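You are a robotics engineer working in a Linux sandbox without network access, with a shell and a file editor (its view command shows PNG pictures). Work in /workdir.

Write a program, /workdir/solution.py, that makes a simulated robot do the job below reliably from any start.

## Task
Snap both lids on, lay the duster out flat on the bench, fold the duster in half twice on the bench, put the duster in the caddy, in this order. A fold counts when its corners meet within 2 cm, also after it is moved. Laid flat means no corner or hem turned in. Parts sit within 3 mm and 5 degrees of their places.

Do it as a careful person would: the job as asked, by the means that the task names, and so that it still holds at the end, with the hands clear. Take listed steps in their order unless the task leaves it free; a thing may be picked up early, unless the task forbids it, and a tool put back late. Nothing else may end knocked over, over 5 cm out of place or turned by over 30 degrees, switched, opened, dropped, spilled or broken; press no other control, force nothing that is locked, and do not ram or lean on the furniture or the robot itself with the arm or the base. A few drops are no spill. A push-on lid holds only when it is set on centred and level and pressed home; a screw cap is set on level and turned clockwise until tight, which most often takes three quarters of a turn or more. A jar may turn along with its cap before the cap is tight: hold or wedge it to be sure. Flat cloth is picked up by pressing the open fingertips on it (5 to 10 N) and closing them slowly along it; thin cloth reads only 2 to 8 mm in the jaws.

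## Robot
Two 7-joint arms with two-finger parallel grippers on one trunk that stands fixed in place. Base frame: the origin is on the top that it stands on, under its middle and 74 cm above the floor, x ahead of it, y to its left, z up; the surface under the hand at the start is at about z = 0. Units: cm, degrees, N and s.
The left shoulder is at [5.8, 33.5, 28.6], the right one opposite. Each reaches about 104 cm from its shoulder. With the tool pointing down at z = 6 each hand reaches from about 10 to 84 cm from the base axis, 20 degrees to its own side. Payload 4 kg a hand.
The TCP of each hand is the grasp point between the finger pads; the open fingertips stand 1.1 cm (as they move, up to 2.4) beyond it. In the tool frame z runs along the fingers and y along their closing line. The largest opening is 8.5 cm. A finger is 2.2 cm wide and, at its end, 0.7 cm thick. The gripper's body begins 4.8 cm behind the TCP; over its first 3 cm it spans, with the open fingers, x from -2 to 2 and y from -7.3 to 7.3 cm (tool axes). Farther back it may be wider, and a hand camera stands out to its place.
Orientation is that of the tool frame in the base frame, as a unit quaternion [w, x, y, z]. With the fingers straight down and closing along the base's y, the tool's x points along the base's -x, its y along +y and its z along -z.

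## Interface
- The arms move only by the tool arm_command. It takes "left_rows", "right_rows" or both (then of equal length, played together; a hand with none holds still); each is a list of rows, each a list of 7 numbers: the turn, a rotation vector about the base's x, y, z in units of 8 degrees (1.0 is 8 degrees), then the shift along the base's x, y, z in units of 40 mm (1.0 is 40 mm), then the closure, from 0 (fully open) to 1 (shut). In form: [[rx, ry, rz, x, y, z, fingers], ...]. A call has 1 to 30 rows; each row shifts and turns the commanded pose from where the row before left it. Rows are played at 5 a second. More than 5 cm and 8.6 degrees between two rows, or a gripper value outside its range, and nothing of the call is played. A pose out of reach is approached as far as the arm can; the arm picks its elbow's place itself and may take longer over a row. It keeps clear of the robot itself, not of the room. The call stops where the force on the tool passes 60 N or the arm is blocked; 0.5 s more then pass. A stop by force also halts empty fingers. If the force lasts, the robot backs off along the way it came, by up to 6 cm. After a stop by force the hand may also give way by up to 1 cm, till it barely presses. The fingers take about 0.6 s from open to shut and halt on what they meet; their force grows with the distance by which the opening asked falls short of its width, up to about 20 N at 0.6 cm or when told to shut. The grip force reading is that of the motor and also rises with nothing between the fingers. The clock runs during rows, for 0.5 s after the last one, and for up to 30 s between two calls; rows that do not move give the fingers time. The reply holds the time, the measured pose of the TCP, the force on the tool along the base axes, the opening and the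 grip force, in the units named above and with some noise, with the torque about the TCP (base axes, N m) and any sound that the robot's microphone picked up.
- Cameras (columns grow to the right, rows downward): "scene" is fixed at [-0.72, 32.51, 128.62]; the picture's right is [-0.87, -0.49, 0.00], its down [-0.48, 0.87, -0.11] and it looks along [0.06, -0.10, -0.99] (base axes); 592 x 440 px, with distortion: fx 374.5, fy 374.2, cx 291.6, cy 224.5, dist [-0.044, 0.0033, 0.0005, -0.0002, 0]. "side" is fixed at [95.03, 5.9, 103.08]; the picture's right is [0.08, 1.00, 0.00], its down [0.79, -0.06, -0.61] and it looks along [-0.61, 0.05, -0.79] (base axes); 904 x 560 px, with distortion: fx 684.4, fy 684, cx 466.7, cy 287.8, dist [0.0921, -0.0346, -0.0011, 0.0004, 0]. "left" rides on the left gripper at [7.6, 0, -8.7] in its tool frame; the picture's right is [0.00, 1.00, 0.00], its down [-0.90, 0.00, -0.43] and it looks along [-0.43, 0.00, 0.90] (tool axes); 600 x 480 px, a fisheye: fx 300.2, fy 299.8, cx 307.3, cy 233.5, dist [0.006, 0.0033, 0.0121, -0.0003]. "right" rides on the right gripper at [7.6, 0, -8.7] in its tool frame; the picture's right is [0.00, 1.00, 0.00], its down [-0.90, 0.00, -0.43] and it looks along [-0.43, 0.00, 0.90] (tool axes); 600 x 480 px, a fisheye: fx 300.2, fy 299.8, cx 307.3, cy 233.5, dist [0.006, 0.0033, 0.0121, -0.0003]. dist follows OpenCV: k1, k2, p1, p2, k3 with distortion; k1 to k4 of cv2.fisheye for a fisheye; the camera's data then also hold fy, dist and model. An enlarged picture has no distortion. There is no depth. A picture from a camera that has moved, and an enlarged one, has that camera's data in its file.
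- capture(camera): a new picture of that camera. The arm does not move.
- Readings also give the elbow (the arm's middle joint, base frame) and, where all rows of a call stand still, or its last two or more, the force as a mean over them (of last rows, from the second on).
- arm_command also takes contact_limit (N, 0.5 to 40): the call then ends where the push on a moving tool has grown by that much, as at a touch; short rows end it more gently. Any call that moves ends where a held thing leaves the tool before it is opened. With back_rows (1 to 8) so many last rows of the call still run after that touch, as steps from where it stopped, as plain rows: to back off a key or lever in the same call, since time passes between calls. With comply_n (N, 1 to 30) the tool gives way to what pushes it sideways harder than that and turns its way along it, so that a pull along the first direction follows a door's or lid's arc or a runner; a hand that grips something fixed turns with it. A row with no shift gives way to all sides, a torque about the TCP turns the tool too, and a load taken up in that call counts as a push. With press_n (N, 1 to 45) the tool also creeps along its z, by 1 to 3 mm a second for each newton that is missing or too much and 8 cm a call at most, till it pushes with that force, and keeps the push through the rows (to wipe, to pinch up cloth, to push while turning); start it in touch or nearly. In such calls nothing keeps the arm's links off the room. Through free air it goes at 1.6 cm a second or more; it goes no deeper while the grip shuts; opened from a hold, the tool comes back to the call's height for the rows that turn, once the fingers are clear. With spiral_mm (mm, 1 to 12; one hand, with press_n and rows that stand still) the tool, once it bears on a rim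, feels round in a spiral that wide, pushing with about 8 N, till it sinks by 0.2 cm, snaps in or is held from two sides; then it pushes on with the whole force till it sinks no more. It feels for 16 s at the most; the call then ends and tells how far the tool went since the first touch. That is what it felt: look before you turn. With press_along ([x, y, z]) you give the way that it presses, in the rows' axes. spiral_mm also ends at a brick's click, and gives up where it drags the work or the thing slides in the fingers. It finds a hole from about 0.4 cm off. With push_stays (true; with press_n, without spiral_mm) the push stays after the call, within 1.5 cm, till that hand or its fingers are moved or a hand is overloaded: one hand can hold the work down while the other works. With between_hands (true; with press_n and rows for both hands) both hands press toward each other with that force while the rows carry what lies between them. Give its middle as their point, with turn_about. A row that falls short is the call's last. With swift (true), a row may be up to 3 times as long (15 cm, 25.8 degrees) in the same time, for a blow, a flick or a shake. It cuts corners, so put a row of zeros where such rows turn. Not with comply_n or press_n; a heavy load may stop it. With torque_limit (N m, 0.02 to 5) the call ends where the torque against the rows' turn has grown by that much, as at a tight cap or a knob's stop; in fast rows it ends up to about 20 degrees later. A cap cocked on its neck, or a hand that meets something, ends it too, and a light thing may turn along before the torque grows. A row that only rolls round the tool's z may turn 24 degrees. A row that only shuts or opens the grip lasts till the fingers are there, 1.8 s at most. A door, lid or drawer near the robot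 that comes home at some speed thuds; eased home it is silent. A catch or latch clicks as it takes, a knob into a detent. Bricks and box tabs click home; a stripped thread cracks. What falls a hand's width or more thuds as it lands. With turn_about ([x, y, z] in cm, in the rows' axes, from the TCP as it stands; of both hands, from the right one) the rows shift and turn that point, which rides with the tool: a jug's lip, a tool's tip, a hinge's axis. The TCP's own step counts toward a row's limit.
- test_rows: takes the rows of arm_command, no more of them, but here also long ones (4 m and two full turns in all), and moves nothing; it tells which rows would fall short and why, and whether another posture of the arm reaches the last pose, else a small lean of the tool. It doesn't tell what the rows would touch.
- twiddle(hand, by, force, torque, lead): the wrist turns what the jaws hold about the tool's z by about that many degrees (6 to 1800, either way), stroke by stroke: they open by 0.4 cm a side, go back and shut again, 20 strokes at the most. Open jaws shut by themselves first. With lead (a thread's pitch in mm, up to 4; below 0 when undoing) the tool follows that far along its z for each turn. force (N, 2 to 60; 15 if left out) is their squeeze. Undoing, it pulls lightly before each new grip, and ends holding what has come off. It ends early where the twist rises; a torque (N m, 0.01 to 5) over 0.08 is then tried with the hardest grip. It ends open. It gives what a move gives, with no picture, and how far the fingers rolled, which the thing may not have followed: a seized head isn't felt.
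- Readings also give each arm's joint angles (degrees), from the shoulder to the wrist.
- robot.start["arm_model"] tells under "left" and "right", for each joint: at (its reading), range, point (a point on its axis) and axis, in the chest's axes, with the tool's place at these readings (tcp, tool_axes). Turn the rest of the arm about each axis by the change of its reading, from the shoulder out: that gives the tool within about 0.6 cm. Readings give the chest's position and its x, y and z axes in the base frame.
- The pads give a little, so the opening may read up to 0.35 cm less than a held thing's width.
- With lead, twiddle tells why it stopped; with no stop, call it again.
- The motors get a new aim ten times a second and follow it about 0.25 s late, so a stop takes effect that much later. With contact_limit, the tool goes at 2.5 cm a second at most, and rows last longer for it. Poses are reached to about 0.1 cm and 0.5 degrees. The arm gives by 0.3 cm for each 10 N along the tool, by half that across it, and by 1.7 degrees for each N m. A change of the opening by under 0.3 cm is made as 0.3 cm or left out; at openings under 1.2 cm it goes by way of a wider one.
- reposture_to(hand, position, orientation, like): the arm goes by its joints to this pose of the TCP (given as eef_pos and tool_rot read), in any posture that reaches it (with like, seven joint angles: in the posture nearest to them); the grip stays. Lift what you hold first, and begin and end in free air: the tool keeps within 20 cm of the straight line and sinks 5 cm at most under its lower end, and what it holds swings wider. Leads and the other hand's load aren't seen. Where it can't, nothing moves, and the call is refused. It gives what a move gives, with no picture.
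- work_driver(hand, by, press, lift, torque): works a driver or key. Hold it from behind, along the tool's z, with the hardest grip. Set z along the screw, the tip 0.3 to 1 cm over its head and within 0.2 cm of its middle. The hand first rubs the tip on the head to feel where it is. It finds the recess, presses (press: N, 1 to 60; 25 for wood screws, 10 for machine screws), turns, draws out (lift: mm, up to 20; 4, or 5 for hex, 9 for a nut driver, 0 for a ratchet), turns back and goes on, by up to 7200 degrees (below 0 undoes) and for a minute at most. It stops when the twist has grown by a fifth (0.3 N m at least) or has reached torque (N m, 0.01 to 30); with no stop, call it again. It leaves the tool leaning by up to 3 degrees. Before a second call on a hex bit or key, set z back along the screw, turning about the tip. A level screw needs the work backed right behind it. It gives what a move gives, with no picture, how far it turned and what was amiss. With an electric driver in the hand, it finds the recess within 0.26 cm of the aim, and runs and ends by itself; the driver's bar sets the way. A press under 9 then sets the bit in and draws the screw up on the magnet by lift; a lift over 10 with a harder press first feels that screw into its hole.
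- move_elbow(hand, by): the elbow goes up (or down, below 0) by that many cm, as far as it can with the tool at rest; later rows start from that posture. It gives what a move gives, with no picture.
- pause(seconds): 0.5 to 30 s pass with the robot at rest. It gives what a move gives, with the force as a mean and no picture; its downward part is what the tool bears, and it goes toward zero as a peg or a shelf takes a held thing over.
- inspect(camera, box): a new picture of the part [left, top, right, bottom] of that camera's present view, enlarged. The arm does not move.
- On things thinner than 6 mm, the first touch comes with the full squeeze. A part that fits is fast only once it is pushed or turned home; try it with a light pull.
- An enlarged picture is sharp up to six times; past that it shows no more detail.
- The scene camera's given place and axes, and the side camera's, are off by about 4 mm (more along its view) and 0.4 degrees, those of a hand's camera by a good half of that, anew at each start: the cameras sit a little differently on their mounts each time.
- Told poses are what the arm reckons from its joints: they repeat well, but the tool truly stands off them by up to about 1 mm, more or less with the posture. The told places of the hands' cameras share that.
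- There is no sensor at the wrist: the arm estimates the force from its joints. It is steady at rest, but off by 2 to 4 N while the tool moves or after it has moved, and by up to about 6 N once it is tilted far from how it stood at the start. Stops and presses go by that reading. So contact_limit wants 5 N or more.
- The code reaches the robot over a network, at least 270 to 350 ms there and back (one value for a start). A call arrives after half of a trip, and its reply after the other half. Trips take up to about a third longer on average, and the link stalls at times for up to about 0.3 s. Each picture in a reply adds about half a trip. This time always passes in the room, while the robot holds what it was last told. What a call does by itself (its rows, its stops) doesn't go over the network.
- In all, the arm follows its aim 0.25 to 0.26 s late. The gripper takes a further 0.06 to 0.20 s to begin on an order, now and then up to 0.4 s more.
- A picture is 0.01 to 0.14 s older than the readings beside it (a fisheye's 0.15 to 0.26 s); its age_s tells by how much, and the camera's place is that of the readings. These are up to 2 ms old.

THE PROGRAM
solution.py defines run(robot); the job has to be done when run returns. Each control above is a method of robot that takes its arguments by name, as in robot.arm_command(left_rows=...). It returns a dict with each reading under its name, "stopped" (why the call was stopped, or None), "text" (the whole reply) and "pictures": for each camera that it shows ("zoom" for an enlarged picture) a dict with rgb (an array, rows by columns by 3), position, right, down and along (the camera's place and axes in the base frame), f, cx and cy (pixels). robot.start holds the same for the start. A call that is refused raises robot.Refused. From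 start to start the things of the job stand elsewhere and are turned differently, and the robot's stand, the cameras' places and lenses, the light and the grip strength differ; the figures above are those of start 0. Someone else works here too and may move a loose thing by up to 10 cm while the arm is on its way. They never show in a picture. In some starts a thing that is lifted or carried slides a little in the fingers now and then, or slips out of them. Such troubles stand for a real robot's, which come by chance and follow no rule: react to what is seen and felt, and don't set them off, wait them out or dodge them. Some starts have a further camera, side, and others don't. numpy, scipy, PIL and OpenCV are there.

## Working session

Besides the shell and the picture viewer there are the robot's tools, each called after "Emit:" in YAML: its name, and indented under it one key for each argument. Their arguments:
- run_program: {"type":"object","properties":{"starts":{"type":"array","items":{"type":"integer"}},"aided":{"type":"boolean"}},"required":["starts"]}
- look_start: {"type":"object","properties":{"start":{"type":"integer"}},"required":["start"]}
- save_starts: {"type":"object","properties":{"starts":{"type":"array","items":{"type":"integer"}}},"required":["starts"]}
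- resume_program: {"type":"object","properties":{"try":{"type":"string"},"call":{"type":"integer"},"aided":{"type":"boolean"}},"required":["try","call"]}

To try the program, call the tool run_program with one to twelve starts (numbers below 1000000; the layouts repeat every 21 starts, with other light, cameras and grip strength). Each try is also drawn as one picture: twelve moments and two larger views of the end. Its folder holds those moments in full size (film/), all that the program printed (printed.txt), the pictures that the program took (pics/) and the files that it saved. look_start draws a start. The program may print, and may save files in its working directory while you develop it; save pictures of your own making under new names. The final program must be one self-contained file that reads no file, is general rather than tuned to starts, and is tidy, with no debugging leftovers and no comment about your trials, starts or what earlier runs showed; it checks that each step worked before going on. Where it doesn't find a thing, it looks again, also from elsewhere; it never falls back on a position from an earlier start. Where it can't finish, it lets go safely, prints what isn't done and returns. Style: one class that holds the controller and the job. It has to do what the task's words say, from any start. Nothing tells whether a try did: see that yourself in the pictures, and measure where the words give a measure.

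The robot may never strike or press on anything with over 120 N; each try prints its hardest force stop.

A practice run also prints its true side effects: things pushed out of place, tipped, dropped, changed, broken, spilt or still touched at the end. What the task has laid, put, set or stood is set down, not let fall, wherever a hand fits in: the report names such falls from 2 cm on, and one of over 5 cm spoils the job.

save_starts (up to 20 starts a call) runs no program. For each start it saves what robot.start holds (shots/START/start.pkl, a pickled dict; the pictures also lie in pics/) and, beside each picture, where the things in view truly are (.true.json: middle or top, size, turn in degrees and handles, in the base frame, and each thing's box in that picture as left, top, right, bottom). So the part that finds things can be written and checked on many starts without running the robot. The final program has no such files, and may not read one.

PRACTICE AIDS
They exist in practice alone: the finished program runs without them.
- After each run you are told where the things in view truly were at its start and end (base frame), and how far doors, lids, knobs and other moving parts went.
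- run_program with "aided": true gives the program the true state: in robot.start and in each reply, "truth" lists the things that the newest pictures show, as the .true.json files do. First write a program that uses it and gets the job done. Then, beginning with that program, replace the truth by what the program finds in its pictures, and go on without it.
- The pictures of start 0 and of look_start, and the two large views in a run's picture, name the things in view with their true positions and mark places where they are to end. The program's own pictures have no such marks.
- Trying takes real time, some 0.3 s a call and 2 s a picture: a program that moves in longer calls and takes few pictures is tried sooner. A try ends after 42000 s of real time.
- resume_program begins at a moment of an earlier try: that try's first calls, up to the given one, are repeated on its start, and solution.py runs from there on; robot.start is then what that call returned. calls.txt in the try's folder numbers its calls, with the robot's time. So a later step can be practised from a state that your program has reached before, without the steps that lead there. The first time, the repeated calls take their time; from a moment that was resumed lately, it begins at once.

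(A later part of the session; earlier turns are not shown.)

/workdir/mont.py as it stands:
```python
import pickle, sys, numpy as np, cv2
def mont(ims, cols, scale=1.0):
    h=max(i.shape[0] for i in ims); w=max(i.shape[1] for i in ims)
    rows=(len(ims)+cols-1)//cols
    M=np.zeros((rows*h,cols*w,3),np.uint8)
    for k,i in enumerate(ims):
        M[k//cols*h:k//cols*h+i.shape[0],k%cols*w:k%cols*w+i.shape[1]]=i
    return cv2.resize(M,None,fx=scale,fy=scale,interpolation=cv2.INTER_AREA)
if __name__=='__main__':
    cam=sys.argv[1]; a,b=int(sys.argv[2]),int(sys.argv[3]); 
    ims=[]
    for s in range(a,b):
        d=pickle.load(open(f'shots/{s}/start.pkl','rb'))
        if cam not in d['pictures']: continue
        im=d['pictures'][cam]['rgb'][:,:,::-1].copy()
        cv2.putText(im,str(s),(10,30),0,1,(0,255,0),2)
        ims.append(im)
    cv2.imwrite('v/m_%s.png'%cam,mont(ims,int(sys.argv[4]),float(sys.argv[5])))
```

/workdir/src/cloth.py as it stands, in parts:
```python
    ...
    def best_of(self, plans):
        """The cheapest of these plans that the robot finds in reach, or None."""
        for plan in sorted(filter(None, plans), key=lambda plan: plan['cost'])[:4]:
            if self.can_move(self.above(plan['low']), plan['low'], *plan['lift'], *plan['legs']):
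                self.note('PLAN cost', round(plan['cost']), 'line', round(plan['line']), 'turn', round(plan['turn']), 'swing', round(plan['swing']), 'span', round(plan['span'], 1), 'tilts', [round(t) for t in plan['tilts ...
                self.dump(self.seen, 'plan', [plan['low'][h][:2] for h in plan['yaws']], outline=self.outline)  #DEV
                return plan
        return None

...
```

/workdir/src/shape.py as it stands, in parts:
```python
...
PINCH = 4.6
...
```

```bash
cd /workdir && for s in 0 2 3 4 7 9; do echo "=== $s"; grep -E '^(SHAPE|PLAN|PINCH|SPAN|SLIP|TEST|REPOS|GAPS|HALVES|SIDES)' runs/029_start$s/log.txt | cut -c1-150 | sed -e 's/np.float64//g' | awk '{printf "%s%s", ($1=="SHAPE"?"\n":" | "), $0}' | sed -e 's/ area / a/; s/faults/f/; s/misses/m/; s/PLAN cost/P/g; s/ line / l/g; s/ turn / t/g; s/ swing / s/g; s/PINCH//g; s/'"'"'//g' | cut -c1-260; echo; done
```

```text
=== 0

SHAPE 0 a170 f 4.78 17.99 m 0 t 10.9 | P 0 l159 t0 s0 span 0.0 tilts [0] |  {left: (0, 0.4, 19.8)}
SHAPE 1 a308 f 16.18 17.0 m 0 t 52.0 | P 2 l93 t-3 s-3 span 17.5 tilts [-2, 0] |  {left: (1, 0.36, 6.4), right: (0, 0.29, 8.6)} | SPAN 17.5 19.6 [ 0.4 -1.9 -0.7] [-0.3  1.6 -1.5]
SHAPE 2 a777 f 1.3 8.08 m 0 t 95.3 | P 11 l83 t7 s7 span 26.8 tilts [10, 0] |  {left: (10, 0.29, 9.8), right: (0, 0.25, 19.6)} | SPAN 26.8 28.6 [ 0.7 -3.3 -0.9] [-0.9  1.6 -1.1]
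SHAPE 3 a865 f 0.53 3.56 m 0 t 143.9 | P 18 l89 t1 s1 span 27.5 tilts [-18, 2] |  {left: (18, 0.83, 20.1), right: (2, 0.29, 2.5)} | REPOSTURE left [-31.6, 11.0, -14.6, 103.8, 3.3, 65.7, 106.8] clock: 173.9
SHAPE 4 a830 f 1.59 4.29 m 1 t 177.9 | P 1 l89 t1 s1 span 26.8 tilts [0, 0] |  {left: (0, 0.32, 19.4), right: (0, 0.32, 19.9)} | SPAN 26.8 27.8 [ 1.4 -2.8 -1.5] [-1.2  2.4 -0.3]
SHAPE 5 a966 f 0.79 0.59 m 0 t 221.8 | REPOSTURE left [-30.0, 10.6, -12.3, 104.2, 2.6, 65.3, 16.7] clock: 227.8 | REPOSTURE right [12.6, 8.3, -9.0, 106.9, 1.6, 65.2, -22.2] clock: 232.3 | SIDES False [31.1 31.3 31.  30.8] area 961

=== 2

SHAPE 0 a211 f 1.41 19.18 m 0 t 5.7 | P 0 l-122 t0 s0 span 0.0 tilts [0] |  {left: (0, 0.84, 24.1)}
SHAPE 1 a222 f 1.88 18.8 m 1 t 29.2 | P 0 l46 t0 s0 span 0.0 tilts [0] |  {left: (0, 0.47, 5.5)}
SHAPE 2 a253 f 7.49 21.63 m 0 t 66.3 | P 11 l147 t-57 s-57 span 13.1 tilts [-6, -4] |  {left: (6, 0.36, 7.8), right: (3, 0.21, 40.6)} | SPAN 13.1 13.9 [-0.2  0.5  0.4] [ 0.1 -0.9  0.8]
SHAPE 3 a609 f 3.56 16.83 m 0 t 111.4 | P 10 l178 t-88 s-88 span 23.4 tilts [0, 0] |  {left: (0, 0.29, 7.1), right: (0, 0.29, 40.5)} | SPAN 23.4 26.4 [-1.1 -1.  -1.7] [-1.   1.6  1.4]
SHAPE 4 a873 f 5.18 5.1 m 0 t 159.5 | P 2 l78 t12 s12 span 27.9 tilts [0, 0] |  {left: (0, 0.25, 40.8), right: (0, 0.25, 40.9)} | SPAN 27.9 29.4 [-0.8 -2.5 -0.8] [-0.3  1.1 -0.2]
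SHAPE 5 a830 f 0.49 5.33 m 0 t 199.9 | P 13 l82 t8 s8 span 28.0 tilts [-12, 0] |  {left: (12, 0.15, 40.5), right: (0, 0.29, 6.3)} | SPAN 28.0 29.0 [-0.3 -0.5  0.9] [-1.8  0.2  1.1]
SHAPE 6 a837 f 0.77 5.28 m 0 t 248.9 | P 21 l88 t2 s-43 span 26.5 tilts [-10, 0] |  {left: (10, 0.29, 7.8), right: (0, 0.25, 5.8)} | SPAN 26.5 27.4 [-0.9 -1.6 -1.6] [-2.7  2.9  0.9]
SHAPE 7 a816 f 1.05 4.78 m 0 t 300.8 | P 20 l91 t-1 s-1 span 27.7 tilts [-20, 4] |  {left: (20, 0.29, 9.0), right: (4, 0.29, 8.8)} | SPAN 27.7 29.0 [-0.7 -1.9 -1.1] [-1.4  1.3 -1.3] | REPOSTURE right [12.7, 8.0, -8.6, 107.1, 1.1, 64.9, -21.5] clock: 350.2
SHAPE 8 a869 f 0.74 3.04 m 0 t 353.3 | P 21 l87 t3 s-42 span 25.8 tilts [-10, 0] |  {left: (10, 0.29, 11.7), right: (0, 0.21, 40.2)} | SPAN 25.8 26.5 [-0.7 -1.5 -0.4] [-0.7  1.7  0.8] | REPOSTURE left [-31.4, 11.1, -13.8, 103.6, 2.7, 66.0, 17.0] clock: 404.2
SHAPE 9 a693 f 0.49 9.35 m 0 t 407.5 | P 1 l91 t-1 s-1 span 26.8 tilts [0, 0] |  {left: (0, 0.32, 15.6), right: (0, 0.4, 9.8)} | SPAN 26.8 29.0 [-0.8 -1.3 -0.4] [0.2 1.1 1.3]
SHAPE 10 a642 f 0.91 11.48 m 0 t 455.0 | P 0 l-41 t0 s0 span 0.0 tilts [0] |  {left: (0, 0.29, 11.3)}
SHAPE 11 a400 f 6.3 15.88 m 0 t 490.6 | P 1 l96 t-6 s-6 span 26.7 tilts [0, 0] |  {left: (0, 0.47, 11.2), right: (0, 0.47, 10.0)}
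SHAPE 12 a380 f 7.88 15.7 m 1 t 519.4 | P 1 l98 t-8 s-8 span 24.3 tilts [0, 0] |  {left: (0, 0.29, 12.1), right: (0, 0.4, 4.9)} | SPAN 24.3 25.8 [-1.8 -0.8 -1.8] [-1.6  0.8  1.4]
SHAPE 13 a446 f 2.49 20.98 m 0 t 564.6 | P 6 l73 t17 s17 span 16.0 tilts [-2, -2] |  {left: (2, 0.25, 5.6), right: (2, 0.25, 14.1)} | SPAN 16.0 16.7 [-0.6 -2.6  0.3] [-2.4  1.6  0.9]

=== 3
 | REPOSTURE left [-14.7, 10.1, 6.2, 104.4, -1.4, 65.5, -158.5] clock: 15.8
SHAPE 0 a182 f 2.76 22.93 m 0 t 21.6 | P 0 l140 t0 s0 span 0.0 tilts [0] |  {left: (0, 0.37, 27.9)}
SHAPE 1 a275 f 3.23 18.21 m 0 t 53.9 | P 3 l97 t-7 s-7 span 16.5 tilts [-2, -2] |  {left: (1, 0.18, 27.6), right: (2, 0.37, 11.1)} | SPAN 16.5 19.4 [ 1.5 -2.7  1.2] [-0.8  2.2 -0.2]
SHAPE 2 a550 f 4.03 16.08 m 0 t 97.5 | P 0 l108 t-18 s-18 span 27.6 tilts [0, 0] |  {left: (0, 0.3, 10.5), right: (0, 0.3, 5.2)} | SPAN 27.6 29.5 [ 1.5 -2.5  1.1] [-0.3  0.7  0.4] | REPOSTURE left [-31.5, 11.0, -14.3, 103.8, 3.1, 65.7, 15.9] clock: 154.0
SHAPE 3 a884 f 0.51 2.85 m 0 t 157.7 | P 10 l90 t0 s0 span 27.7 tilts [-10, 0] |  {left: (10, 0.22, 28.2), right: (0, 0.22, 27.9)} | SPAN 27.7 29.6 [ 0.7 -1.7  0.6] [0.1 2.  0.5]
SHAPE 4 a896 f 0.42 2.68 m 0 t 200.8 | P 10 l91 t-1 s-1 span 28.5 tilts [-10, 0] |  {left: (10, 0.22, 27.6), right: (0, 0.3, 3.5)} | SPAN 28.5 29.5 [ 0.2 -2.2  1.1] [-0.7  0.1  0.3]
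SHAPE 5 a798 f 0.32 5.85 m 0 t 245.6 | P 2 l89 t1 s1 span 28.7 tilts [-2, 0] |  {left: (2, 0.3, 5.6), right: (0, 0.37, 7.0)} | SPAN 28.7 29.8 [ 1.7 -2.9  0.2] [1.  1.7 0.7]
SHAPE 6 a691 f 0.59 9.26 m 0 t 290.6 | P 0 l90 t0 s0 span 28.6 tilts [0, 0] |  {left: (0, 0.33, 10.2), right: (0, 0.3, 12.0)} | SPAN 28.6 30.0 [ 1.6 -4.3  1.3] [0.4 2.5 0.8] | REPOSTURE right [12.8, 8.1, -8.6, 107.0, 1.3, 65.0, -21.7] clock: 338.8
SHAPE 7 a700 f 0.56 10.33 m 0 t 341.9 | P 0 l75 t15 s15 span 28.5 tilts [0, 0] |  {left: (0, 0.3, 7.5), right: (0, 0.3, 6.5)} | SPAN 28.5 30.1 [ 1.6 -3.6  0.3] [-1.6  1.4  1.1]
SHAPE 8 a772 f 1.15 8.04 m 0 t 389.4 | P 0 l82 t8 s8 span 28.3 tilts [0, 0] |  {left: (0, 0.3, 7.0), right: (0, 0.3, 6.3)} | SPAN 28.3 29.3 [ 0.5 -3.5  0.3] [-0.5  1.2  1.8] | REPOSTURE left [-31.6, 10.9, -13.9, 103.8, 2.5, 65.6, 17.0] clock: 438.4
SHAPE 9 a835 f 0.29 5.0 m 0 t 442.1 | P 6 l89 t1 s1 span 28.5 tilts [-6, 0] |  {left: (6, 0.3, 10.7), right: (0, 0.3, 5.1)} | SPAN 28.5 29.8 [ 1.5 -4.1  0.8] [-0.9  2.1 -1. ]
SHAPE 10 a751 f 0.33 7.43 m 0 t 491.3 | P 0 l88 t2 s2 span 28.7 tilts [0, 0] |  {left: (0, 0.37, 10.2), right: (0, 0.3, 3.8)} | SPAN 28.7 29.9 [-0.1 -3.6  0.6] [-1.4  2.4  0.9]
SHAPE 11 a741 f 0.58 7.63 m 0 t 537.8 | P 0 l89 t1 s1 span 28.7 tilts [0, 0] |  {left: (0, 0.3, 8.1), right: (0, 0.3, 3.5)} | SPAN 28.7 29.9 [ 1.7 -2.2  0.3] [-2.1  0.9  1.2] | REPOSTURE right [12.9, 8.2, -8.5, 106.9, 1.3, 65.1, -21.6] clock: 584.1
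SHAPE 12 a752 f 0.66 7.42 m 0 t 587.2 | P 0 l90 t0 s0 span 28.5 tilts [0, 0] |  {left: (0, 0.41, 7.6), right: (0, 0.3, 6.0)} | SPAN 28.5 29.6 [ 3.  -2.9  0.9] [-0.8  1.9  0.6]
SHAPE 13 a739 f 0.55 7.84 m 0 t 633.5 | P 0 l89 t1 s1 span 28.8 tilts [0, 0] |  {left: (0, 0.3, 9.9), right: (0, 0.3, 11.6)} | SPAN 28.8 29.8 [ 2.  -4.3  1.3] [-0.3  1.1  1.8]

=== 4

SHAPE 0 a207 f 1.13 20.15 m 0 t 5.7 | P 0 l147 t0 s0 span 0.0 tilts [0] |  {left: (0, 0.41, 36.0)}
SHAPE 1 a281 f 3.63 19.68 m 0 t 37.4 | P 13 l77 t13 s-32 span 19.0 tilts [0, 0] |  {left: (0, 0.32, 12.4), right: (0, 0.15, 35.9)} | SPAN 19.0 20.7 [-1.  -0.5 -0.4] [-0.7 -0.1 -0.2]
SHAPE 2 a478 f 2.68 12.67 m 0 t 79.5 | P 7 l133 t-43 s-43 span 13.0 tilts [-6, -4] |  {left: (6, 0.28, 9.8), right: (3, 0.24, 35.9)} | SPAN 13.0 15.8 [-0.2  0.1 -0.4] [-1.3 -0.9 -1. ]
SHAPE 3 a633 f 4.24 13.15 m 0 t 117.1 | P 7 l-180 t-90 s-90 span 22.8 tilts [0, 0] |  {left: (0, 0.28, 5.9), right: (0, 0.43, 35.9)}
SHAPE 4 a660 f 1.79 12.7 m 1 t 145.2 | P 7 l-178 t-92 s-92 span 22.3 tilts [0, 0] |  {left: (0, 0.24, 35.8), right: (0, 0.43, 35.8)} | SPAN 22.3 23.4 [ 0.4 -3.   0.8] [0.7 0.7 0.3]
SHAPE 5 a793 f 0.7 4.68 m 0 t 179.4 | P 10 l89 t1 s1 span 25.0 tilts [-10, 0] |  {left: (10, 0.24, 10.7), right: (0, 0.6, 15.0)}
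SHAPE 6 a776 f 0.81 5.56 m 1 t 210.0 | P 15 l-179 t-91 s-91 span 26.0 tilts [-6, 0] |  {left: (6, 0.24, 36.1), right: (0, 0.28, 6.8)} | SPAN 26.0 27.8 [-0.2 -1.6  0. ] [ 0.9 -0.7  0.5] | REPOSTURE left [-30.5, 10.9, -13.0, 103.8, 2.8, 65.7, 16.4] clock: 261.7
SHAPE 7 a995 f 0.97 0.85 m 0 t 265.1 | P 0 l90 t-58 s-58 span 28.0 tilts [0, 0] |  {left: (0, 0.2, 35.6), right: (0, 0.24, 36.5)} | HALVES [ 13.8  13.7 -12.7 -13.5] | GAPS hang along [ 0.3 -0.  -0.8  0.5] across [-16.3  14.7  16.1 -14.6] z [2.7 2.4 3.4 3.1] to

=== 7

SHAPE 0 a181 f 2.44 26.55 m 0 t 5.7 | P 0 l137 t0 s0 span 0.0 tilts [0] |  {left: (0, 0.41, 20.6)}
SHAPE 1 a292 f 3.72 20.3 m 0 t 37.2 | P 6 l91 t-1 s-1 span 14.1 tilts [-4, -4] |  {left: (4, 0.43, 20.8), right: (4, 0.27, 20.8)}
SHAPE 2 a302 f 2.82 21.99 m 1 t 69.9 | P 4 l74 t16 s16 span 21.2 tilts [0, 0] |  {left: (0, 0.43, 20.7), right: (0, 0.27, 7.2)} | SPAN 21.2 23.9 [-0.6 -2.5 -0.2] [-0.8  1.3  0. ]
SHAPE 3 a756 f 1.48 13.24 m 0 t 103.4 | P 1 l74 t16 s16 span 27.7 tilts [0, 0] |  {left: (0, 0.24, 20.5), right: (0, 0.27, 4.8)} | SPAN 27.7 29.5 [ 0.2 -4.5  0. ] [-1.1  3.8 -0.5] | REPOSTURE left [-34.0, 11.0, -17.0, 104.0, 3.4, 65.4, 15.8] clock: 150.5
SHAPE 4 a871 f 0.45 3.18 m 0 t 153.9 | P 18 l89 t1 s1 span 27.8 tilts [-18, 2] |  {left: (18, 0.19, 1.5), right: (1, 0.24, 3.4)} | SPAN 27.8 33.1 [-1.2 -2.5  0.7] [ 0.3  1.4 -0.5] | SLIP [right]
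SHAPE 5 a282 f 5.82 20.98 m 0 t 197.2 | P 0 l69 t0 s0 span 0.0 tilts [0] |  {left: (0, 0.41, 6.1)}
SHAPE 6 a280 f 5.41 15.84 m 0 t 233.0 | P 8 l93 t-3 s-3 span 11.9 tilts [-6, -6] |  {left: (6, 0.35, 4.2), right: (6, 0.76, 18.7)}
SHAPE 7 a258 f 10.77 14.96 m 1 t 262.7 | P 0 l-80 t0 s0 span 0.0 tilts [0] |  {left: (0, 0.81, 20.9)} | REPOSTURE right [5.9, 8.7, -16.5, 106.6, 2.6, 65.3, -110.9] clock: 296.3
SHAPE 8 a313 f 11.46 21.16 m 0 t 300.2 | P 0 l87 t0 s0 span 0.0 tilts [0] |  {left: (0, 0.68, 9.7)}
SHAPE 9 a324 f 4.9 18.56 m 1 t 330.9 | P 8 l90 t0 s0 span 12.1 tilts [-6, -6] |  {left: (6, 0.32, 20.8), right: (6, 0.68, 6.1)} | SPAN 12.1 13.5 [-0.3 -3.2  0.3] [ 0.   3.2 -0.6]
SHAPE 10 a329 f 12.16 29.21 m 0 t 368.2 | P 0 l26 t0 s0 span 0.0 tilts [0] |  {left: (0, 0.24, 4.7)}
SHAPE 11 a395 f 9.54 19.71 m 0 t 403.9 | P 7 l135 t-45 s-45 span 12.7 tilts [-6, -4] |  {left: (5, 0.16, 1.6), right: (4, 0.24, 20.7)} | SPAN 12.7 38.1 [-0.8 -2.2  0.9] [-0.4  0.8 -0.5] | SLIP [right] | REPOSTURE left [-27.5, 10.8, -9.5, 103.9, 2.1, 65.7, -72.
SHAPE 12 a517 f 4.58 14.46 m 0 t 460.8 | P 0 l73 t0 s0 span 0.0 tilts [0] |  {left: (0, 0.43, 2.5)} | REPOSTURE left [-25.5, 10.5, -7.2, 104.0, 1.7, 65.7, 124.9] clock: 487.3
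SHAPE 13 a523 f 3.59 13.62 m 1 t 491.6 | P 0 l-112 t0 s0 span 0.0 tilts [0] |  {left: (0, 0.32, 4.5)}

=== 9

SHAPE 0 a196 f 2.71 23.29 m 0 t 5.7 | P 0 l137 t0 s0 span 0.0 tilts [0] |  {left: (0, 0.72, 24.0)}
SHAPE 1 a198 f 2.47 21.68 m 1 t 27.0 | P 0 l-55 t0 s0 span 0.0 tilts [0] |  {left: (0, 0.29, 5.9)}
SHAPE 2 a504 f 4.56 15.12 m 0 t 61.2 | P 4 l134 t-44 s-44 span 15.0 tilts [-4, -2] |  {left: (3, 0.44, 9.9), right: (2, 0.29, 6.6)}
SHAPE 3 a499 f 11.07 17.64 m 1 t 94.9 | P 6 l128 t-38 s-38 span 14.4 tilts [-4, -4] |  {left: (4, 0.4, 11.2), right: (4, 0.29, 3.4)} | SPAN 14.4 15.7 [ 0.3  1.1 -1.4] [ 2.  -1.7 -1.3]
SHAPE 4 a581 f 8.61 7.37 m 0 t 133.4 | P 7 l171 t-81 s-81 span 24.5 tilts [0, 0] |  {left: (0, 0.29, 6.9), right: (0, 0.29, 7.5)} | SPAN 24.5 25.9 [ 1.1 -0.4 -0.8] [ 0.8  1.5 -0.1] | REPOSTURE left [-31.5, 11.0, -13.9, 103.7, 2.6, 65.7, 17.0] clock: 187.2
SHAPE 5 a787 f 3.08 3.56 m 0 t 190.6 | P 54 l-175 t-95 s-5 span 22.6 tilts [-16, 4] |  {left: (15, 0.0, 25.5), right: (3, 0.33, 11.3)}
SHAPE 6 a847 f 0.99 3.16 m 1 t 220.8 | P 13 l-179 t-91 s-91 span 26.6 tilts [0, 0] |  {left: (0, 0.29, 3.1), right: (0, 0.33, 8.5)} | SPAN 26.6 28.9 [-0.3  0.2 -1. ] [ 1.2 -1.3  0.3]
SHAPE 7 a753 f 0.63 7.22 m 0 t 267.4 | P 7 l89 t1 s1 span 28.2 tilts [-6, 0] |  {left: (5, 0.23, 31.3), right: (0, 0.23, 31.3)} | SPAN 28.2 29.7 [ 0.3 -1.4  0. ] [0.6 2.1 0.2] | REPOSTURE left [-30.2, 10.9, -12.8, 103.8, 2.7, 65.7, 16.8] clock: 311.2
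SHAPE 8 a807 f 0.32 5.79 m 0 t 314.6 | P 14 l89 t1 s1 span 28.7 tilts [-14, 0] |  {left: (14, 0.33, 5.6), right: (0, 0.29, 7.6)} | SPAN 28.7 29.7 [ 0.2 -1.   1. ] [1.6 1.8 2.3]
SHAPE 9 a699 f 0.51 9.24 m 0 t 359.8 | P 1 l89 t1 s1 span 28.8 tilts [0, 0] |  {left: (0, 0.36, 7.0), right: (0, 0.29, 5.8)} | SPAN 28.8 29.9 [ 0.8 -2.2 -0.6] [3.1 2.  0.2] | REPOSTURE right [12.7, 8.1, -8.8, 107.0, 1.4, 65.1, -21.8] clock: 408.8
SHAPE 10 a697 f 0.33 9.24 m 0 t 411.8 | P 1 l90 t0 s0 span 28.6 tilts [0, 0] |  {left: (0, 0.29, 5.2), right: (0, 0.36, 6.3)} | SPAN 28.6 30.0 [ 1.4 -1.6 -0.6] [2.8 1.7 0. ]
SHAPE 11 a722 f 0.28 8.9 m 0 t 456.8 | P 3 l104 t-14 s-14 span 28.7 tilts [-2, 0] |  {left: (2, 0.0, 24.8), right: (0, 0.29, 6.7)}
SHAPE 12 a669 f 0.51 12.03 m 1 t 484.5 | P 7 l117 t-27 s-27 span 27.7 tilts [-6, 0] |  {left: (5, 0.29, 10.7), right: (0, 0.36, 6.3)} | SPAN 27.7 28.6 [ 1.6 -0.8  0.2] [ 3.2  1.3 -0.6]
SHAPE 13 a743 f 1.35 10.23 m 0 t 530.0 | P 1 l100 t-10 s-10 span 28.5 tilts [0, 0] |  {left: (0, 0.29, 8.1), right: (0, 0.6, 17.2)}
```

```bash
cd /workdir && cat vw.py; ls runs/029_start3 runs/029_start3/film; python3 vw.py 5 0.7 runs/029_start3/v*.png; grep -E '^DUSTER' runs/029_start3/log.txt | cut -c1-220 | sed -n 10,42p
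```

```text
import sys, cv2
from mont import mont
cols=int(sys.argv[1]); sc=float(sys.argv[2])
ims=[]
for f in sys.argv[3:]:
    im=cv2.imread(f); cv2.putText(im,f.split('/')[-1][:-4],(5,22),0,0.7,(0,255,0),2); ims.append(im)
cv2.imwrite('v/m.png',mont(ims,cols,sc))
runs/029_start3:
calls.txt
film
film.png
log.txt
pics
printed.txt
solution.py
v01_plan.pkl
v01_plan.png
v02_plan.pkl
v02_plan.png
v03_plan.pkl
v03_plan.png
v04_plan.pkl
v04_plan.png
v05_plan.pkl
v05_plan.png
v06_plan.pkl
v06_plan.png
v07_plan.pkl
v07_plan.png
v08_plan.pkl
v08_plan.png
v09_plan.pkl
v09_plan.png
v10_plan.pkl
v10_plan.png
v11_plan.pkl
v11_plan.png
v12_plan.pkl
v12_plan.png
v13_plan.pkl
v13_plan.png
v14_plan.pkl
v14_plan.png

runs/029_start3/film:
00_0s.png
01_35s.png
02_62s.png
03_90s.png
04_126s.png
05_164s.png
06_223s.png
07_284s.png
08_360s.png
09_452s.png
10_568s.png
11_675s.png
DUSTER pinched own [[45.3, 24.8, 1.0], [32.5, 24.3, 0.6], [41.6, -5.3, 0.9], [44.5, -1.6, 0.7]] open 0.47 top 3.9 sides 12.8 31.0 4.7 26.4 diag 30.3 28.5
DUSTER hang own [[18.7, 22.5, 2.5], [16.4, 23.7, 27.7], [16.0, -8.1, 28.2], [18.9, -7.4, 3.4]] open 0.07 top 30.8 sides 25.3 31.8 25.0 29.9 diag 40.1 39.5
DUSTER laid own [[28.3, 23.1, 0.1], [53.6, 23.6, 0.2], [53.9, -7.5, 0.2], [28.5, -8.0, 0.1]] open 0.86 top 1.7 sides 25.3 31.1 25.4 31.1 diag 39.9 40.4
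DUSTER released own [[28.4, 23.1, 0.1], [53.5, 23.6, 0.5], [53.8, -7.5, 0.9], [28.5, -8.0, 0.1]] open 0.88 top 0.9 sides 25.1 31.1 25.3 31.1 diag 39.8 40.3
DUSTER look own [[21.7, 23.0, 0.1], [46.8, 23.6, 0.6], [47.2, -7.6, 1.0], [21.8, -7.9, 0.1]] open 0.9 top 1.0 sides 25.1 31.2 25.4 30.9 diag 39.8 40.2
DUSTER pinched own [[25.3, 23.1, 1.0], [46.4, 23.6, 0.6], [46.7, -7.7, 0.9], [25.8, -7.6, 0.7]] open 0.8 top 3.9 sides 21.1 31.3 20.9 30.7 diag 37.5 37.4
DUSTER hang own [[16.4, 23.7, 28.2], [18.4, 23.2, 2.8], [19.2, -7.8, 2.6], [16.6, -8.0, 27.7]] open 0.09 top 31.0 sides 25.5 31.0 25.2 31.7 diag 40.7 40.0
DUSTER laid own [[53.8, 23.3, 0.5], [28.2, 23.2, 0.1], [28.6, -8.3, 0.3], [53.6, -7.8, 0.3]] open 0.87 top 1.8 sides 25.6 31.5 25.0 31.1 diag 40.4 40.1
DUSTER released own [[53.7, 23.3, 0.3], [28.3, 23.1, 0.1], [28.7, -8.3, 0.2], [53.6, -7.8, 0.3]] open 0.9 top 1.1 sides 25.4 31.4 24.9 31.1 diag 40.3 39.9
DUSTER look own [[46.8, 23.3, 0.3], [21.5, 23.0, 0.1], [22.0, -8.3, 0.3], [47.0, -7.8, 0.3]] open 0.9 top 1.1 sides 25.3 31.3 25.0 31.1 diag 40.2 40.0
DUSTER pinched own [[46.4, 23.3, 0.3], [25.7, 23.0, 0.9], [26.1, -8.4, 0.8], [46.5, -7.9, 0.3]] open 0.78 top 4.0 sides 20.7 31.4 20.4 31.2 diag 37.6 37.3
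DUSTER hang own [[20.0, 24.1, 3.1], [16.5, 23.6, 28.0], [16.2, -7.8, 27.9], [20.6, -6.8, 2.8]] open 0.12 top 31.1 sides 25.1 31.4 25.5 30.9 diag 40.6 39.7
DUSTER laid own [[35.2, 24.3, 0.1], [53.7, 23.1, 0.2], [53.8, -7.2, 0.2], [34.7, -7.0, 0.2]] open 0.78 top 1.9 sides 18.5 30.3 19.1 31.3 diag 36.6 35.6
DUSTER released own [[35.3, 24.4, 0.1], [54.0, 23.3, 0.3], [53.7, -7.3, 0.9], [34.7, -7.0, 0.2]] open 0.8 top 0.9 sides 18.7 30.6 19.0 31.4 diag 36.7 35.9
DUSTER look own [[28.5, 24.3, 0.1], [47.3, 23.4, 0.3], [46.8, -7.5, 0.9], [27.8, -7.0, 0.3]] open 0.8 top 0.9 sides 18.8 30.9 19.0 31.3 diag 36.7 36.1
DUSTER pinched own [[32.3, 23.9, 0.1], [46.6, 23.6, 0.3], [46.5, -7.4, 0.9], [29.3, -5.9, 3.0]] open 0.7 top 4.0 sides 14.3 31.0 17.4 30.1 diag 34.4 34.3
DUSTER hang own [[16.9, 23.4, 25.3], [18.6, 23.1, 6.0], [16.7, -7.9, 5.5], [17.0, -7.0, 30.0]] open 0.08 top 30.9 sides 19.4 31.1 24.5 30.8 diag 37.0 38.5
DUSTER laid own [[51.2, 22.7, 0.7], [37.9, 22.7, 0.1], [38.2, -8.6, 0.1], [55.3, -6.6, 0.9]] open 0.68 top 1.8 sides 13.3 31.3 17.2 29.6 diag 33.9 34.1
DUSTER released own [[51.2, 22.1, 0.3], [38.3, 22.6, 0.1], [38.2, -8.6, 0.1], [56.0, -6.7, 0.5]] open 0.72 top 2.0 sides 12.9 31.2 17.9 29.2 diag 33.3 34.2
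DUSTER look own [[51.2, 22.1, 0.3], [38.3, 22.6, 0.1], [38.2, -8.6, 0.1], [56.0, -6.7, 0.5]] open 0.72 top 2.0 sides 12.9 31.2 17.9 29.2 diag 33.3 34.2
DUSTER pinched own [[51.1, 22.3, 0.3], [39.8, 21.4, 2.6], [41.7, -8.1, 0.1], [55.7, -6.9, 0.5]] open 0.62 top 3.8 sides 11.6 29.7 14.1 29.6 diag 31.8 32.5
DUSTER hang own [[18.6, 22.9, 6.1], [17.0, 22.6, 29.7], [16.0, -7.3, 25.2], [19.2, -6.4, 7.8]] open 0.08 top 30.8 sides 23.7 30.3 17.7 29.4 diag 35.8 36.4
DUSTER laid own [[38.0, 23.3, 0.1], [55.3, 22.2, 0.5], [51.2, -6.8, 1.0], [34.9, -7.2, 0.1]] open 0.7 top 1.8 sides 17.3 29.3 16.3 30.7 diag 32.9 35.8
DUSTER released own [[38.4, 23.4, 0.1], [56.2, 22.1, 0.8], [51.0, -6.7, 0.6], [35.1, -7.1, 0.1]] open 0.72 top 1.9 sides 17.9 29.3 15.9 30.7 diag 32.6 36.0
DUSTER look own [[37.4, 22.3, 0.1], [53.5, 18.4, 0.7], [43.9, -9.4, 0.6], [27.9, -7.2, 0.1]] open 0.71 top 2.0 sides 16.6 29.4 16.2 31.0 diag 32.4 36.2
DUSTER pinched own [[39.8, 21.5, 0.1], [53.0, 18.6, 0.7], [43.5, -9.4, 0.6], [31.7, -7.7, 0.8]] open 0.62 top 3.9 sides 13.5 29.6 11.9 30.3 diag 31.1 33.8
DUSTER hang own [[16.4, 22.8, 25.2], [20.8, 23.8, 9.7], [16.7, -5.3, 5.3], [17.6, -8.4, 27.7]] open 0.11 top 30.8 sides 16.1 29.7 22.6 31.3 diag 34.4 37.0
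DUSTER laid own [[49.4, 22.7, 0.3], [34.1, 25.8, 0.1], [30.6, -5.2, 0.1], [52.2, -8.3, 0.1]] open 0.76 top 1.9 sides 15.6 31.2 21.8 31.1 diag 33.6 38.6
DUSTER released own [[49.6, 22.6, 0.3], [34.5, 25.8, 0.1], [30.9, -5.2, 0.1], [52.3, -8.5, 0.1]] open 0.78 top 1.6 sides 15.4 31.2 21.7 31.2 diag 33.5 38.6
DUSTER look own [[43.0, 22.5, 0.3], [28.2, 25.9, 0.1], [24.1, -5.1, 0.1], [45.9, -8.4, 0.1]] open 0.78 top 1.7 sides 15.2 31.3 22.0 31.0 diag 33.5 38.6
DUSTER pinched own [[42.7, 22.5, 0.3], [32.3, 25.2, 0.6], [27.6, -5.7, 0.8], [45.6, -8.5, 0.1]] open 0.66 top 3.7 sides 10.7 31.3 18.2 31.1 diag 32.0 36.2
DUSTER hang own [[19.8, 23.1, 2.9], [16.7, 23.4, 27.7], [16.4, -8.1, 28.1], [19.6, -7.7, 3.5]] open 0.09 top 30.8 sides 25.0 31.5 24.8 30.8 diag 40.2 39.5
DUSTER laid own [[32.0, 23.4, 0.1], [53.6, 23.2, 0.2], [53.9, -7.7, 0.2], [31.6, -8.0, 0.1]] open 0.81 top 1.7 sides 21.6 30.9 22.3 31.4 diag 38.0 38.2
```

View /workdir/v/m.png

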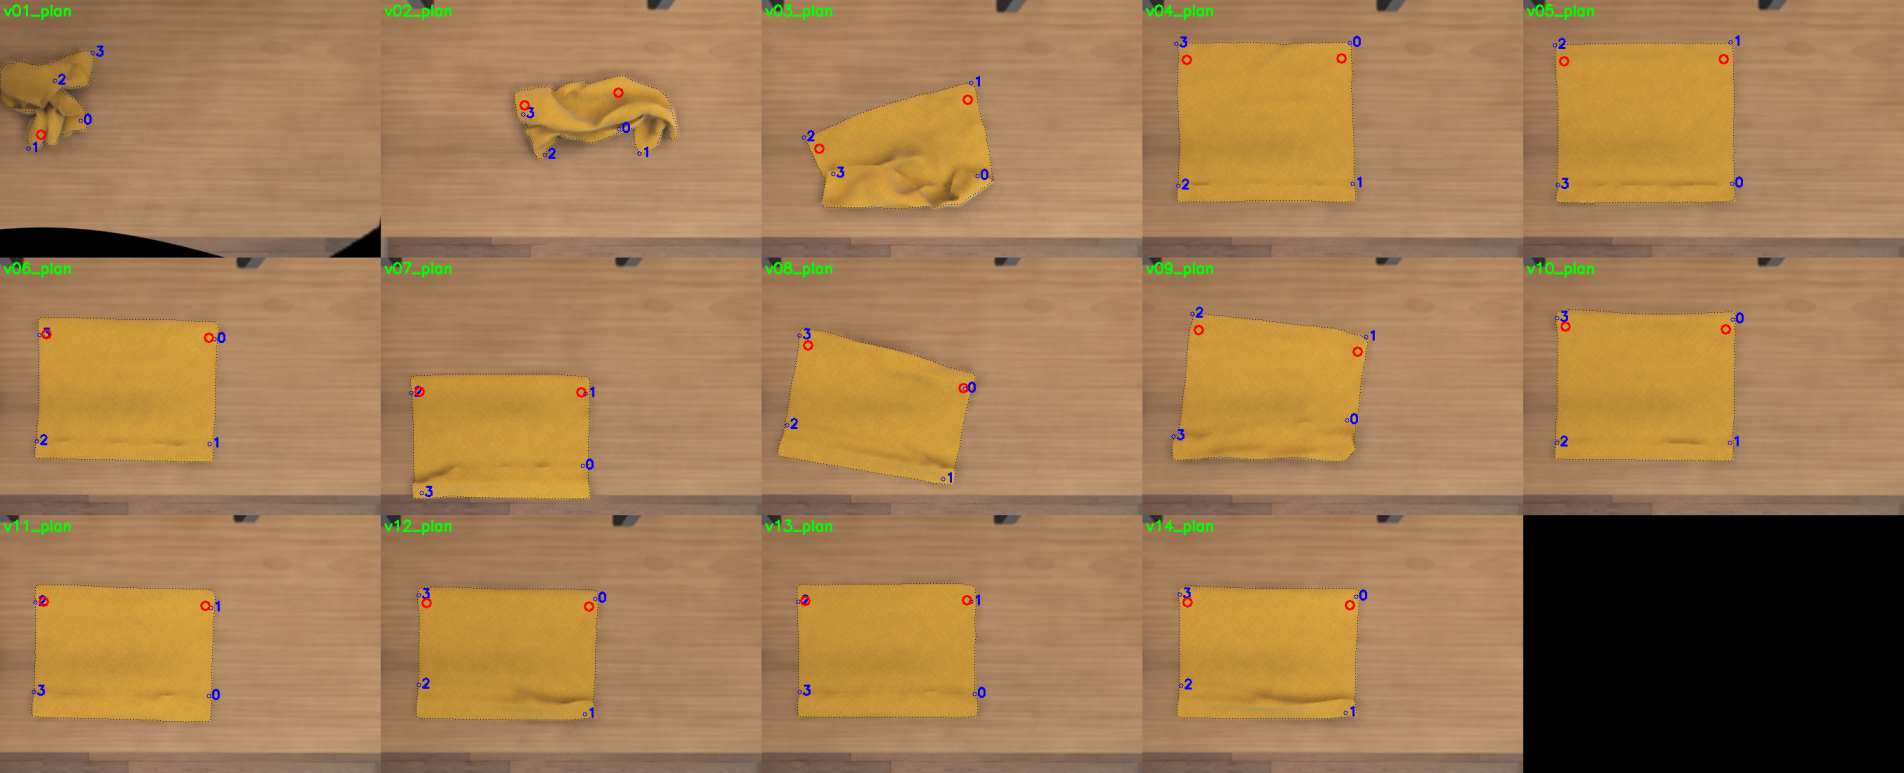

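```bash
cd /workdir && cat > lg.sh <<'EOF'
#!/bin/bash
# compact policy log: lg.sh RUN start...
r=$1; shift
for s in "$@"; do echo "=== $s"; grep -E '^(SHAPE|PLAN|PINCH|SPAN|SLIP|TEST|GAPS|HALVES|SIDES|NOTE)' runs/${r}_start$s/log.txt | sed -E 's/np.float64//g; s/^(SPAN [^ ]+ [^ ]+).*/\1/; s/ tilts.*//; s/^PINCH.*/&/; s/\(([0-9]+), ([0-9.]+), [0-9.]+\)/\2/g; s/[{}'"'"']//g; s/left: /L/; s/right: /R/' | cut -c1-130 | awk '{printf "%s%s", ($1=="SHAPE"||$1=="GAPS"||$1=="SIDES"?"\n":" |"), $0}' | sed -e 's/SHAPE //; s/ area / a/; s/faults /f/; s/misses /m/; s/PLAN cost /P/g; s/ line / l/g; s/ turn / t/g; s/ swing / s/g; s/PINCH//g; s/ span [0-9.]*//g' | cut -c1-200; echo; done
EOF
chmod +x lg.sh; ./lg.sh 029 10 12 14 16 18 19; python3 vw.py 6 0.6 runs/029_start19/v*.png runs/029_start0/v*.png runs/029_start18/v*.png
```

```text
=== 10

0 a171 f1.84 22.43 m0 t 5.7 |P0 l-73 t0 s0 | L1.08
1 a170 f2.61 22.58 m1 t 28.8 |P0 l-75 t0 s0 | L0.4
2 a336 f4.96 16.16 m0 t 61.7 |P9 l75 t15 s15 | L0.4, R0.24 |SPAN 12.7 16.0
3 a416 f5.16 13.87 m0 t 104.0 |P4 l151 t-61 s-61 | L0.28, R0.28 |SPAN 24.8 31.0
4 a462 f5.1 16.8 m0 t 148.0 |P1 l90 t0 s0 | L0.6, R0.28
5 a448 f11.58 11.46 m1 t 175.0 |P0 l134 t0 s0 | L0.36
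6 a474 f11.33 17.89 m0 t 212.8 |P7 l144 t-54 s-54 | L0.52, R0.32
7 a427 f9.98 19.47 m1 t 239.9 |P8 l147 t-57 s-57 | L0.52, R0.36 |SPAN 20.8 22.9
8 a779 f2.56 7.12 m0 t 276.9 |P26 l83 t7 s-83 | L0.24, R0.2 |SPAN 25.0 25.9
9 a827 f1.94 4.71 m0 t 322.9 |P20 l87 t3 s-42 | L0.32, R0.32 |SPAN 25.6 26.7
10 a847 f1.98 2.98 m0 t 375.8 |P26 l90 t0 s-45 | L0.2, R0.24 |SPAN 24.8 26.0 |SLIP [right]
11 a353 f12.63 20.75 m0 t 422.4 |P0 l72 t0 s0 | L0.4
12 a376 f13.5 10.94 m0 t 454.6 |P26 l34 t56 s101 | L0.4, R0.28 |SPAN 20.9 24.0
13 a452 f7.84 23.26 m0 t 493.2 |P50 l174 t-84 s6 | L0.36, R0.36 |SPAN 21.5 22.1

=== 12

0 a189 f3.41 18.21 m0 t 5.7 |P0 l161 t0 s0 | L0.36
1 a307 f6.9 18.28 m0 t 36.6 |P8 l100 t-10 s-10 | L0.24, R0.64
2 a305 f7.6 13.39 m1 t 69.6 |P0 l0 t0 s0 | L0.32
3 a364 f7.84 17.37 m0 t 108.4 |P7 l91 t-1 s-1 | L0.2, R0.28 |SPAN 14.8 38.1
4 a396 f3.05 25.59 m0 t 149.9 |P8 l53 t37 s37 | L0.32, R0.32 |SPAN 20.8 23.1
5 a310 f8.04 22.12 m0 t 189.4 |P0 l5 t0 s0 | L0.28
6 a261 f6.45 15.09 m0 t 223.2 |P7 l106 t-16 s-16 | L0.6, R0.32
7 a284 f3.01 17.62 m1 t 252.9 |P8 l134 t-44 s-44 | L0.24, R0.2 |SPAN 11.9 17.2
8 a509 f3.22 18.17 m0 t 292.9 |P12 l175 t-85 s-85 | L0.32, R0.4 |SPAN 26.2 30.3
9 a706 f0.92 11.59 m0 t 345.6 |P1 l83 t7 s7 | L0.24, R0.28 |SPAN 28.3 30.7
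10 a898 f0.4 2.66 m0 t 391.4 |P1 l89 t1 s1 | L0.4, R0.32 |SPAN 28.7 29.7
11 a1007 f0.6 0.88 m0 t 442.4 |P0 l90 t-58 s-58 | L0.24, R0.28 |HALVES [-13.5  13.7  13.8 -13.7]
GAPS hang along [-0.4  0.4  0.2 -0.3] across [ 15.7  15.4 -15.6 -15.5] z [3.  2.8 2.7 2.8] top 18.3 max 0.8
GAPS fold1 along [ 0.1  0.1  0.1 -0.2] across [ 15.9  15.7 -15.9 -15.7] z [0.4 0.1 0.4 0.4] top 1.4 max 0.3
SIDES True [15.9 31.6 16.  32.4] a507 |P8 l122 t-32 s-32 | L0.44, R0.36 |HALVES [  9.6  11.9 -13.5 -12.4]
GAPS hang along [ 0.9  0.8 -0.2 -1.7] across [ 1.4 -0.4 -0.9 -0.1] z [4.  2.6 0.7 2.5] top 18.2 max 4.2
GAPS fold2 along [ 2.   0.5 -1.8 -0.5] across [ 0.5  0.1 -0.7  0.2] z [1.  0.6 0.6 0.9] top 2.9 max 4.0
SIDES True [16.7 15.9 16.2 17.7] a274 |P13 l90 t-21 s-21 | L1.28, R0.68
GAPS pinch along [ 2.2  0.3 -2.  -0.6] across [ 1.4 -0.1 -0.9 -0.3] z [0.6 0.1 0.6 0.5] top 5.7 max 4.8
GAPS hang along [ 0.7  0.8 -0.9 -0.7] across [ 1.6 -0.5 -0.9 -0.3] z [8.4 6.7 5.3 7. ] top 18.3 max 4.3
GAPS laid along [ 2.4 -0.1 -1.9 -0.5] across [ 1.4 -0.3 -0.8 -0.3] z [1.4 0.8 0.9 1.4] top 4.9 max 4.9
GAPS stow along [ 2.4 -0.1 -1.9 -0.5] across [ 1.5 -0.3 -0.9 -0.3] z [1.4 0.7 1.  1.4] top 3.9 max 4.9
SIDES True [16.2 16.  12.7 16.8] a235

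=== 14

0 a173 f3.93 19.11 m0 t 27.4 |P0 l-148 t0 s0 | L0.23
1 a480 f4.47 15.57 m0 t 73.2 |P18 l156 t-66 s-21 | L0.23, R0.23 |SPAN 15.8 17.2
2 a763 f4.27 6.55 m0 t 118.2 |P10 l176 t-86 s-86 | L0.23, R0.31 |SPAN 27.1 28.5
3 a741 f0.97 8.12 m0 t 164.1 |P0 l95 t-5 s-5 | L0.29, R0.68
4 a715 f1.14 8.12 m1 t 196.7 |P0 l90 t0 s0 | L0.44, R0.44 |SPAN 26.4 28.4
5 a609 f0.98 12.28 m0 t 242.9 |P0 l88 t2 s2 | L0.29, R0.39 |SPAN 27.6 29.0
6 a659 f0.41 9.98 m0 t 293.2 |P0 l90 t0 s0 | L0.29, R0.31 |SPAN 28.0 29.4
7 a679 f0.95 10.6 m0 t 337.0 |P0 l104 t-14 s-14 | L0.29, R0.96
8 a670 f0.86 10.39 m1 t 364.1 |P0 l102 t-12 s-12 | L0.29, R0.29 |SPAN 26.3 27.7
9 a674 f0.58 10.3 m0 t 408.4 |P0 l105 t-15 s-15 | L0.29, R0.23 |SPAN 28.3 29.2
10 a712 f0.22 8.59 m0 t 453.6 |P0 l93 t-3 s-3 | L0.29, R0.29 |SPAN 28.0 29.8
11 a746 f0.31 7.79 m0 t 508.0 |P0 l88 t2 s2 | L0.29, R0.29 |SPAN 28.0 30.0
12 a727 f0.5 8.09 m0 t 551.6 |P0 l87 t3 s3 | L0.29, R0.23 |SPAN 28.3 29.3
13 a748 f0.24 7.9 m0 t 596.4 |P0 l88 t2 s2 | L0.29, R0.23 |SPAN 27.7 28.9

=== 16

0 a185 f5.68 17.36 m0 t 8.9 |P0 l142 t0 s0 | L0.9
1 a223 f5.35 17.32 m1 t 30.8 |P0 l-78 t0 s0 | L1.21
2 a373 f4.84 14.94 m0 t 62.7 |P7 l118 t-28 s-28 | L0.47, R0.31
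3 a337 f3.42 16.99 m1 t 97.4 |P9 l116 t-26 s-26 | L0.43, R0.31 |SPAN 13.5 16.3
4 a629 f4.11 7.38 m0 t 135.6 |P8 l174 t-84 s-84 | L0.23, R0.35 |SPAN 24.5 26.6
5 a743 f1.58 6.24 m0 t 189.0 |P78 l-167 t-103 s-13 | L0.39, R0.31 |SLIP [right]
6 a305 f6.14 17.81 m0 t 235.4 |P0 l-100 t0 s0 | L0.39
7 a355 f14.95 8.57 m0 t 274.9 |P23 l65 t25 s-20 | L0.31, R0.31 |SPAN 13.3 17.9
8 a519 f2.02 10.5 m0 t 316.1 |P20 l97 t-7 s-7 | L0.39, R0.23 |SPAN 14.9 15.7
9 a703 f0.92 8.23 m0 t 349.1 |P23 l92 t-2 s43 | L0.43, R0.27
10 a677 f1.85 7.78 m1 t 379.4 |P27 l91 t-1 s-46 | L0.31, R0.23 |SPAN 19.7 24.6
11 a640 f1.09 10.57 m0 t 419.9 |P8 l178 t-88 s-88 | L0.27, R0.47
12 a644 f0.81 10.69 m1 t 454.0 |P8 l178 t-88 s-88 | L0.23, R0.59 |SPAN 23.5 25.5
13 a787 f1.0 4.9 m0 t 492.3 |P61 l180 t-90 s0 | L0.2, R0.16 |SPAN 22.2 26.3

=== 18

0 a175 f2.43 23.29 m0 t 11.0 |TEST left hand would fall short: row 8, 9 (row 8: the arm would meet the other arm; short by 2.2 cm and 0.0 degrees; another postu |TEST left hand would fall short: row 8

=== 19

0 a245 f5.05 17.66 m0 t 5.7 |P0 l158 t0 s0 | L0.47
1 a256 f4.98 18.34 m1 t 30.7 |P0 l-77 t0 s0 | L0.2
2 a288 f3.98 19.81 m0 t 62.8 |P1 l78 t12 s12 | L0.12, R0.45
3 a289 f3.26 20.25 m1 t 89.3 |P2 l77 t13 s13 | L0.0, R0.45
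4 a277 f3.23 19.06 m2 t 116.5 |P2 l72 t18 s18 | L0.0, R0.53
5 a266 f2.01 19.75 m3 t 142.2 |P0 l-9 t0 s0 | L0.35
6 a251 f2.89 20.92 m0 t 176.5 |P10 l88 t2 s2 | L0.33, R0.65
7 a309 f2.88 21.16 m1 t 206.3 |P2 l79 t11 s11 | L0.25, R0.0
8 a308 f2.28 21.16 m2 t 233.1 |P4 l82 t8 s8 | L0.33, R0.28 |SPAN 18.1 19.5
9 a272 f1.53 21.42 m0 t 264.9 |P1 l81 t9 s9 | L0.4, R0.33 |SPAN 24.3 26.3
[ WARN:0@0.058] global loadsave.cpp:275 findDecoder imread_('runs/029_start18/v*.png'): can't open/read file: check file path/integrity
Traceback (most recent call last):
  File "/workdir/vw.py", line 7, in <module>
    cv2.imwrite('v/m.png',mont(ims,cols,sc))
                          ~~~~^^^^^^^^^^^^^
  File "/workdir/mont.py", line 3, in mont
    h=max(i.shape[0] for i in ims); w=max(i.shape[1] for i in ims)
  File "/workdir/mont.py", line 3, in <genexpr>
    h=max(i.shape[0] for i in ims); w=max(i.shape[1] for i in ims)
          ^^^^^^^
AttributeError: 'NoneType' object has no attribute 'shape'
```

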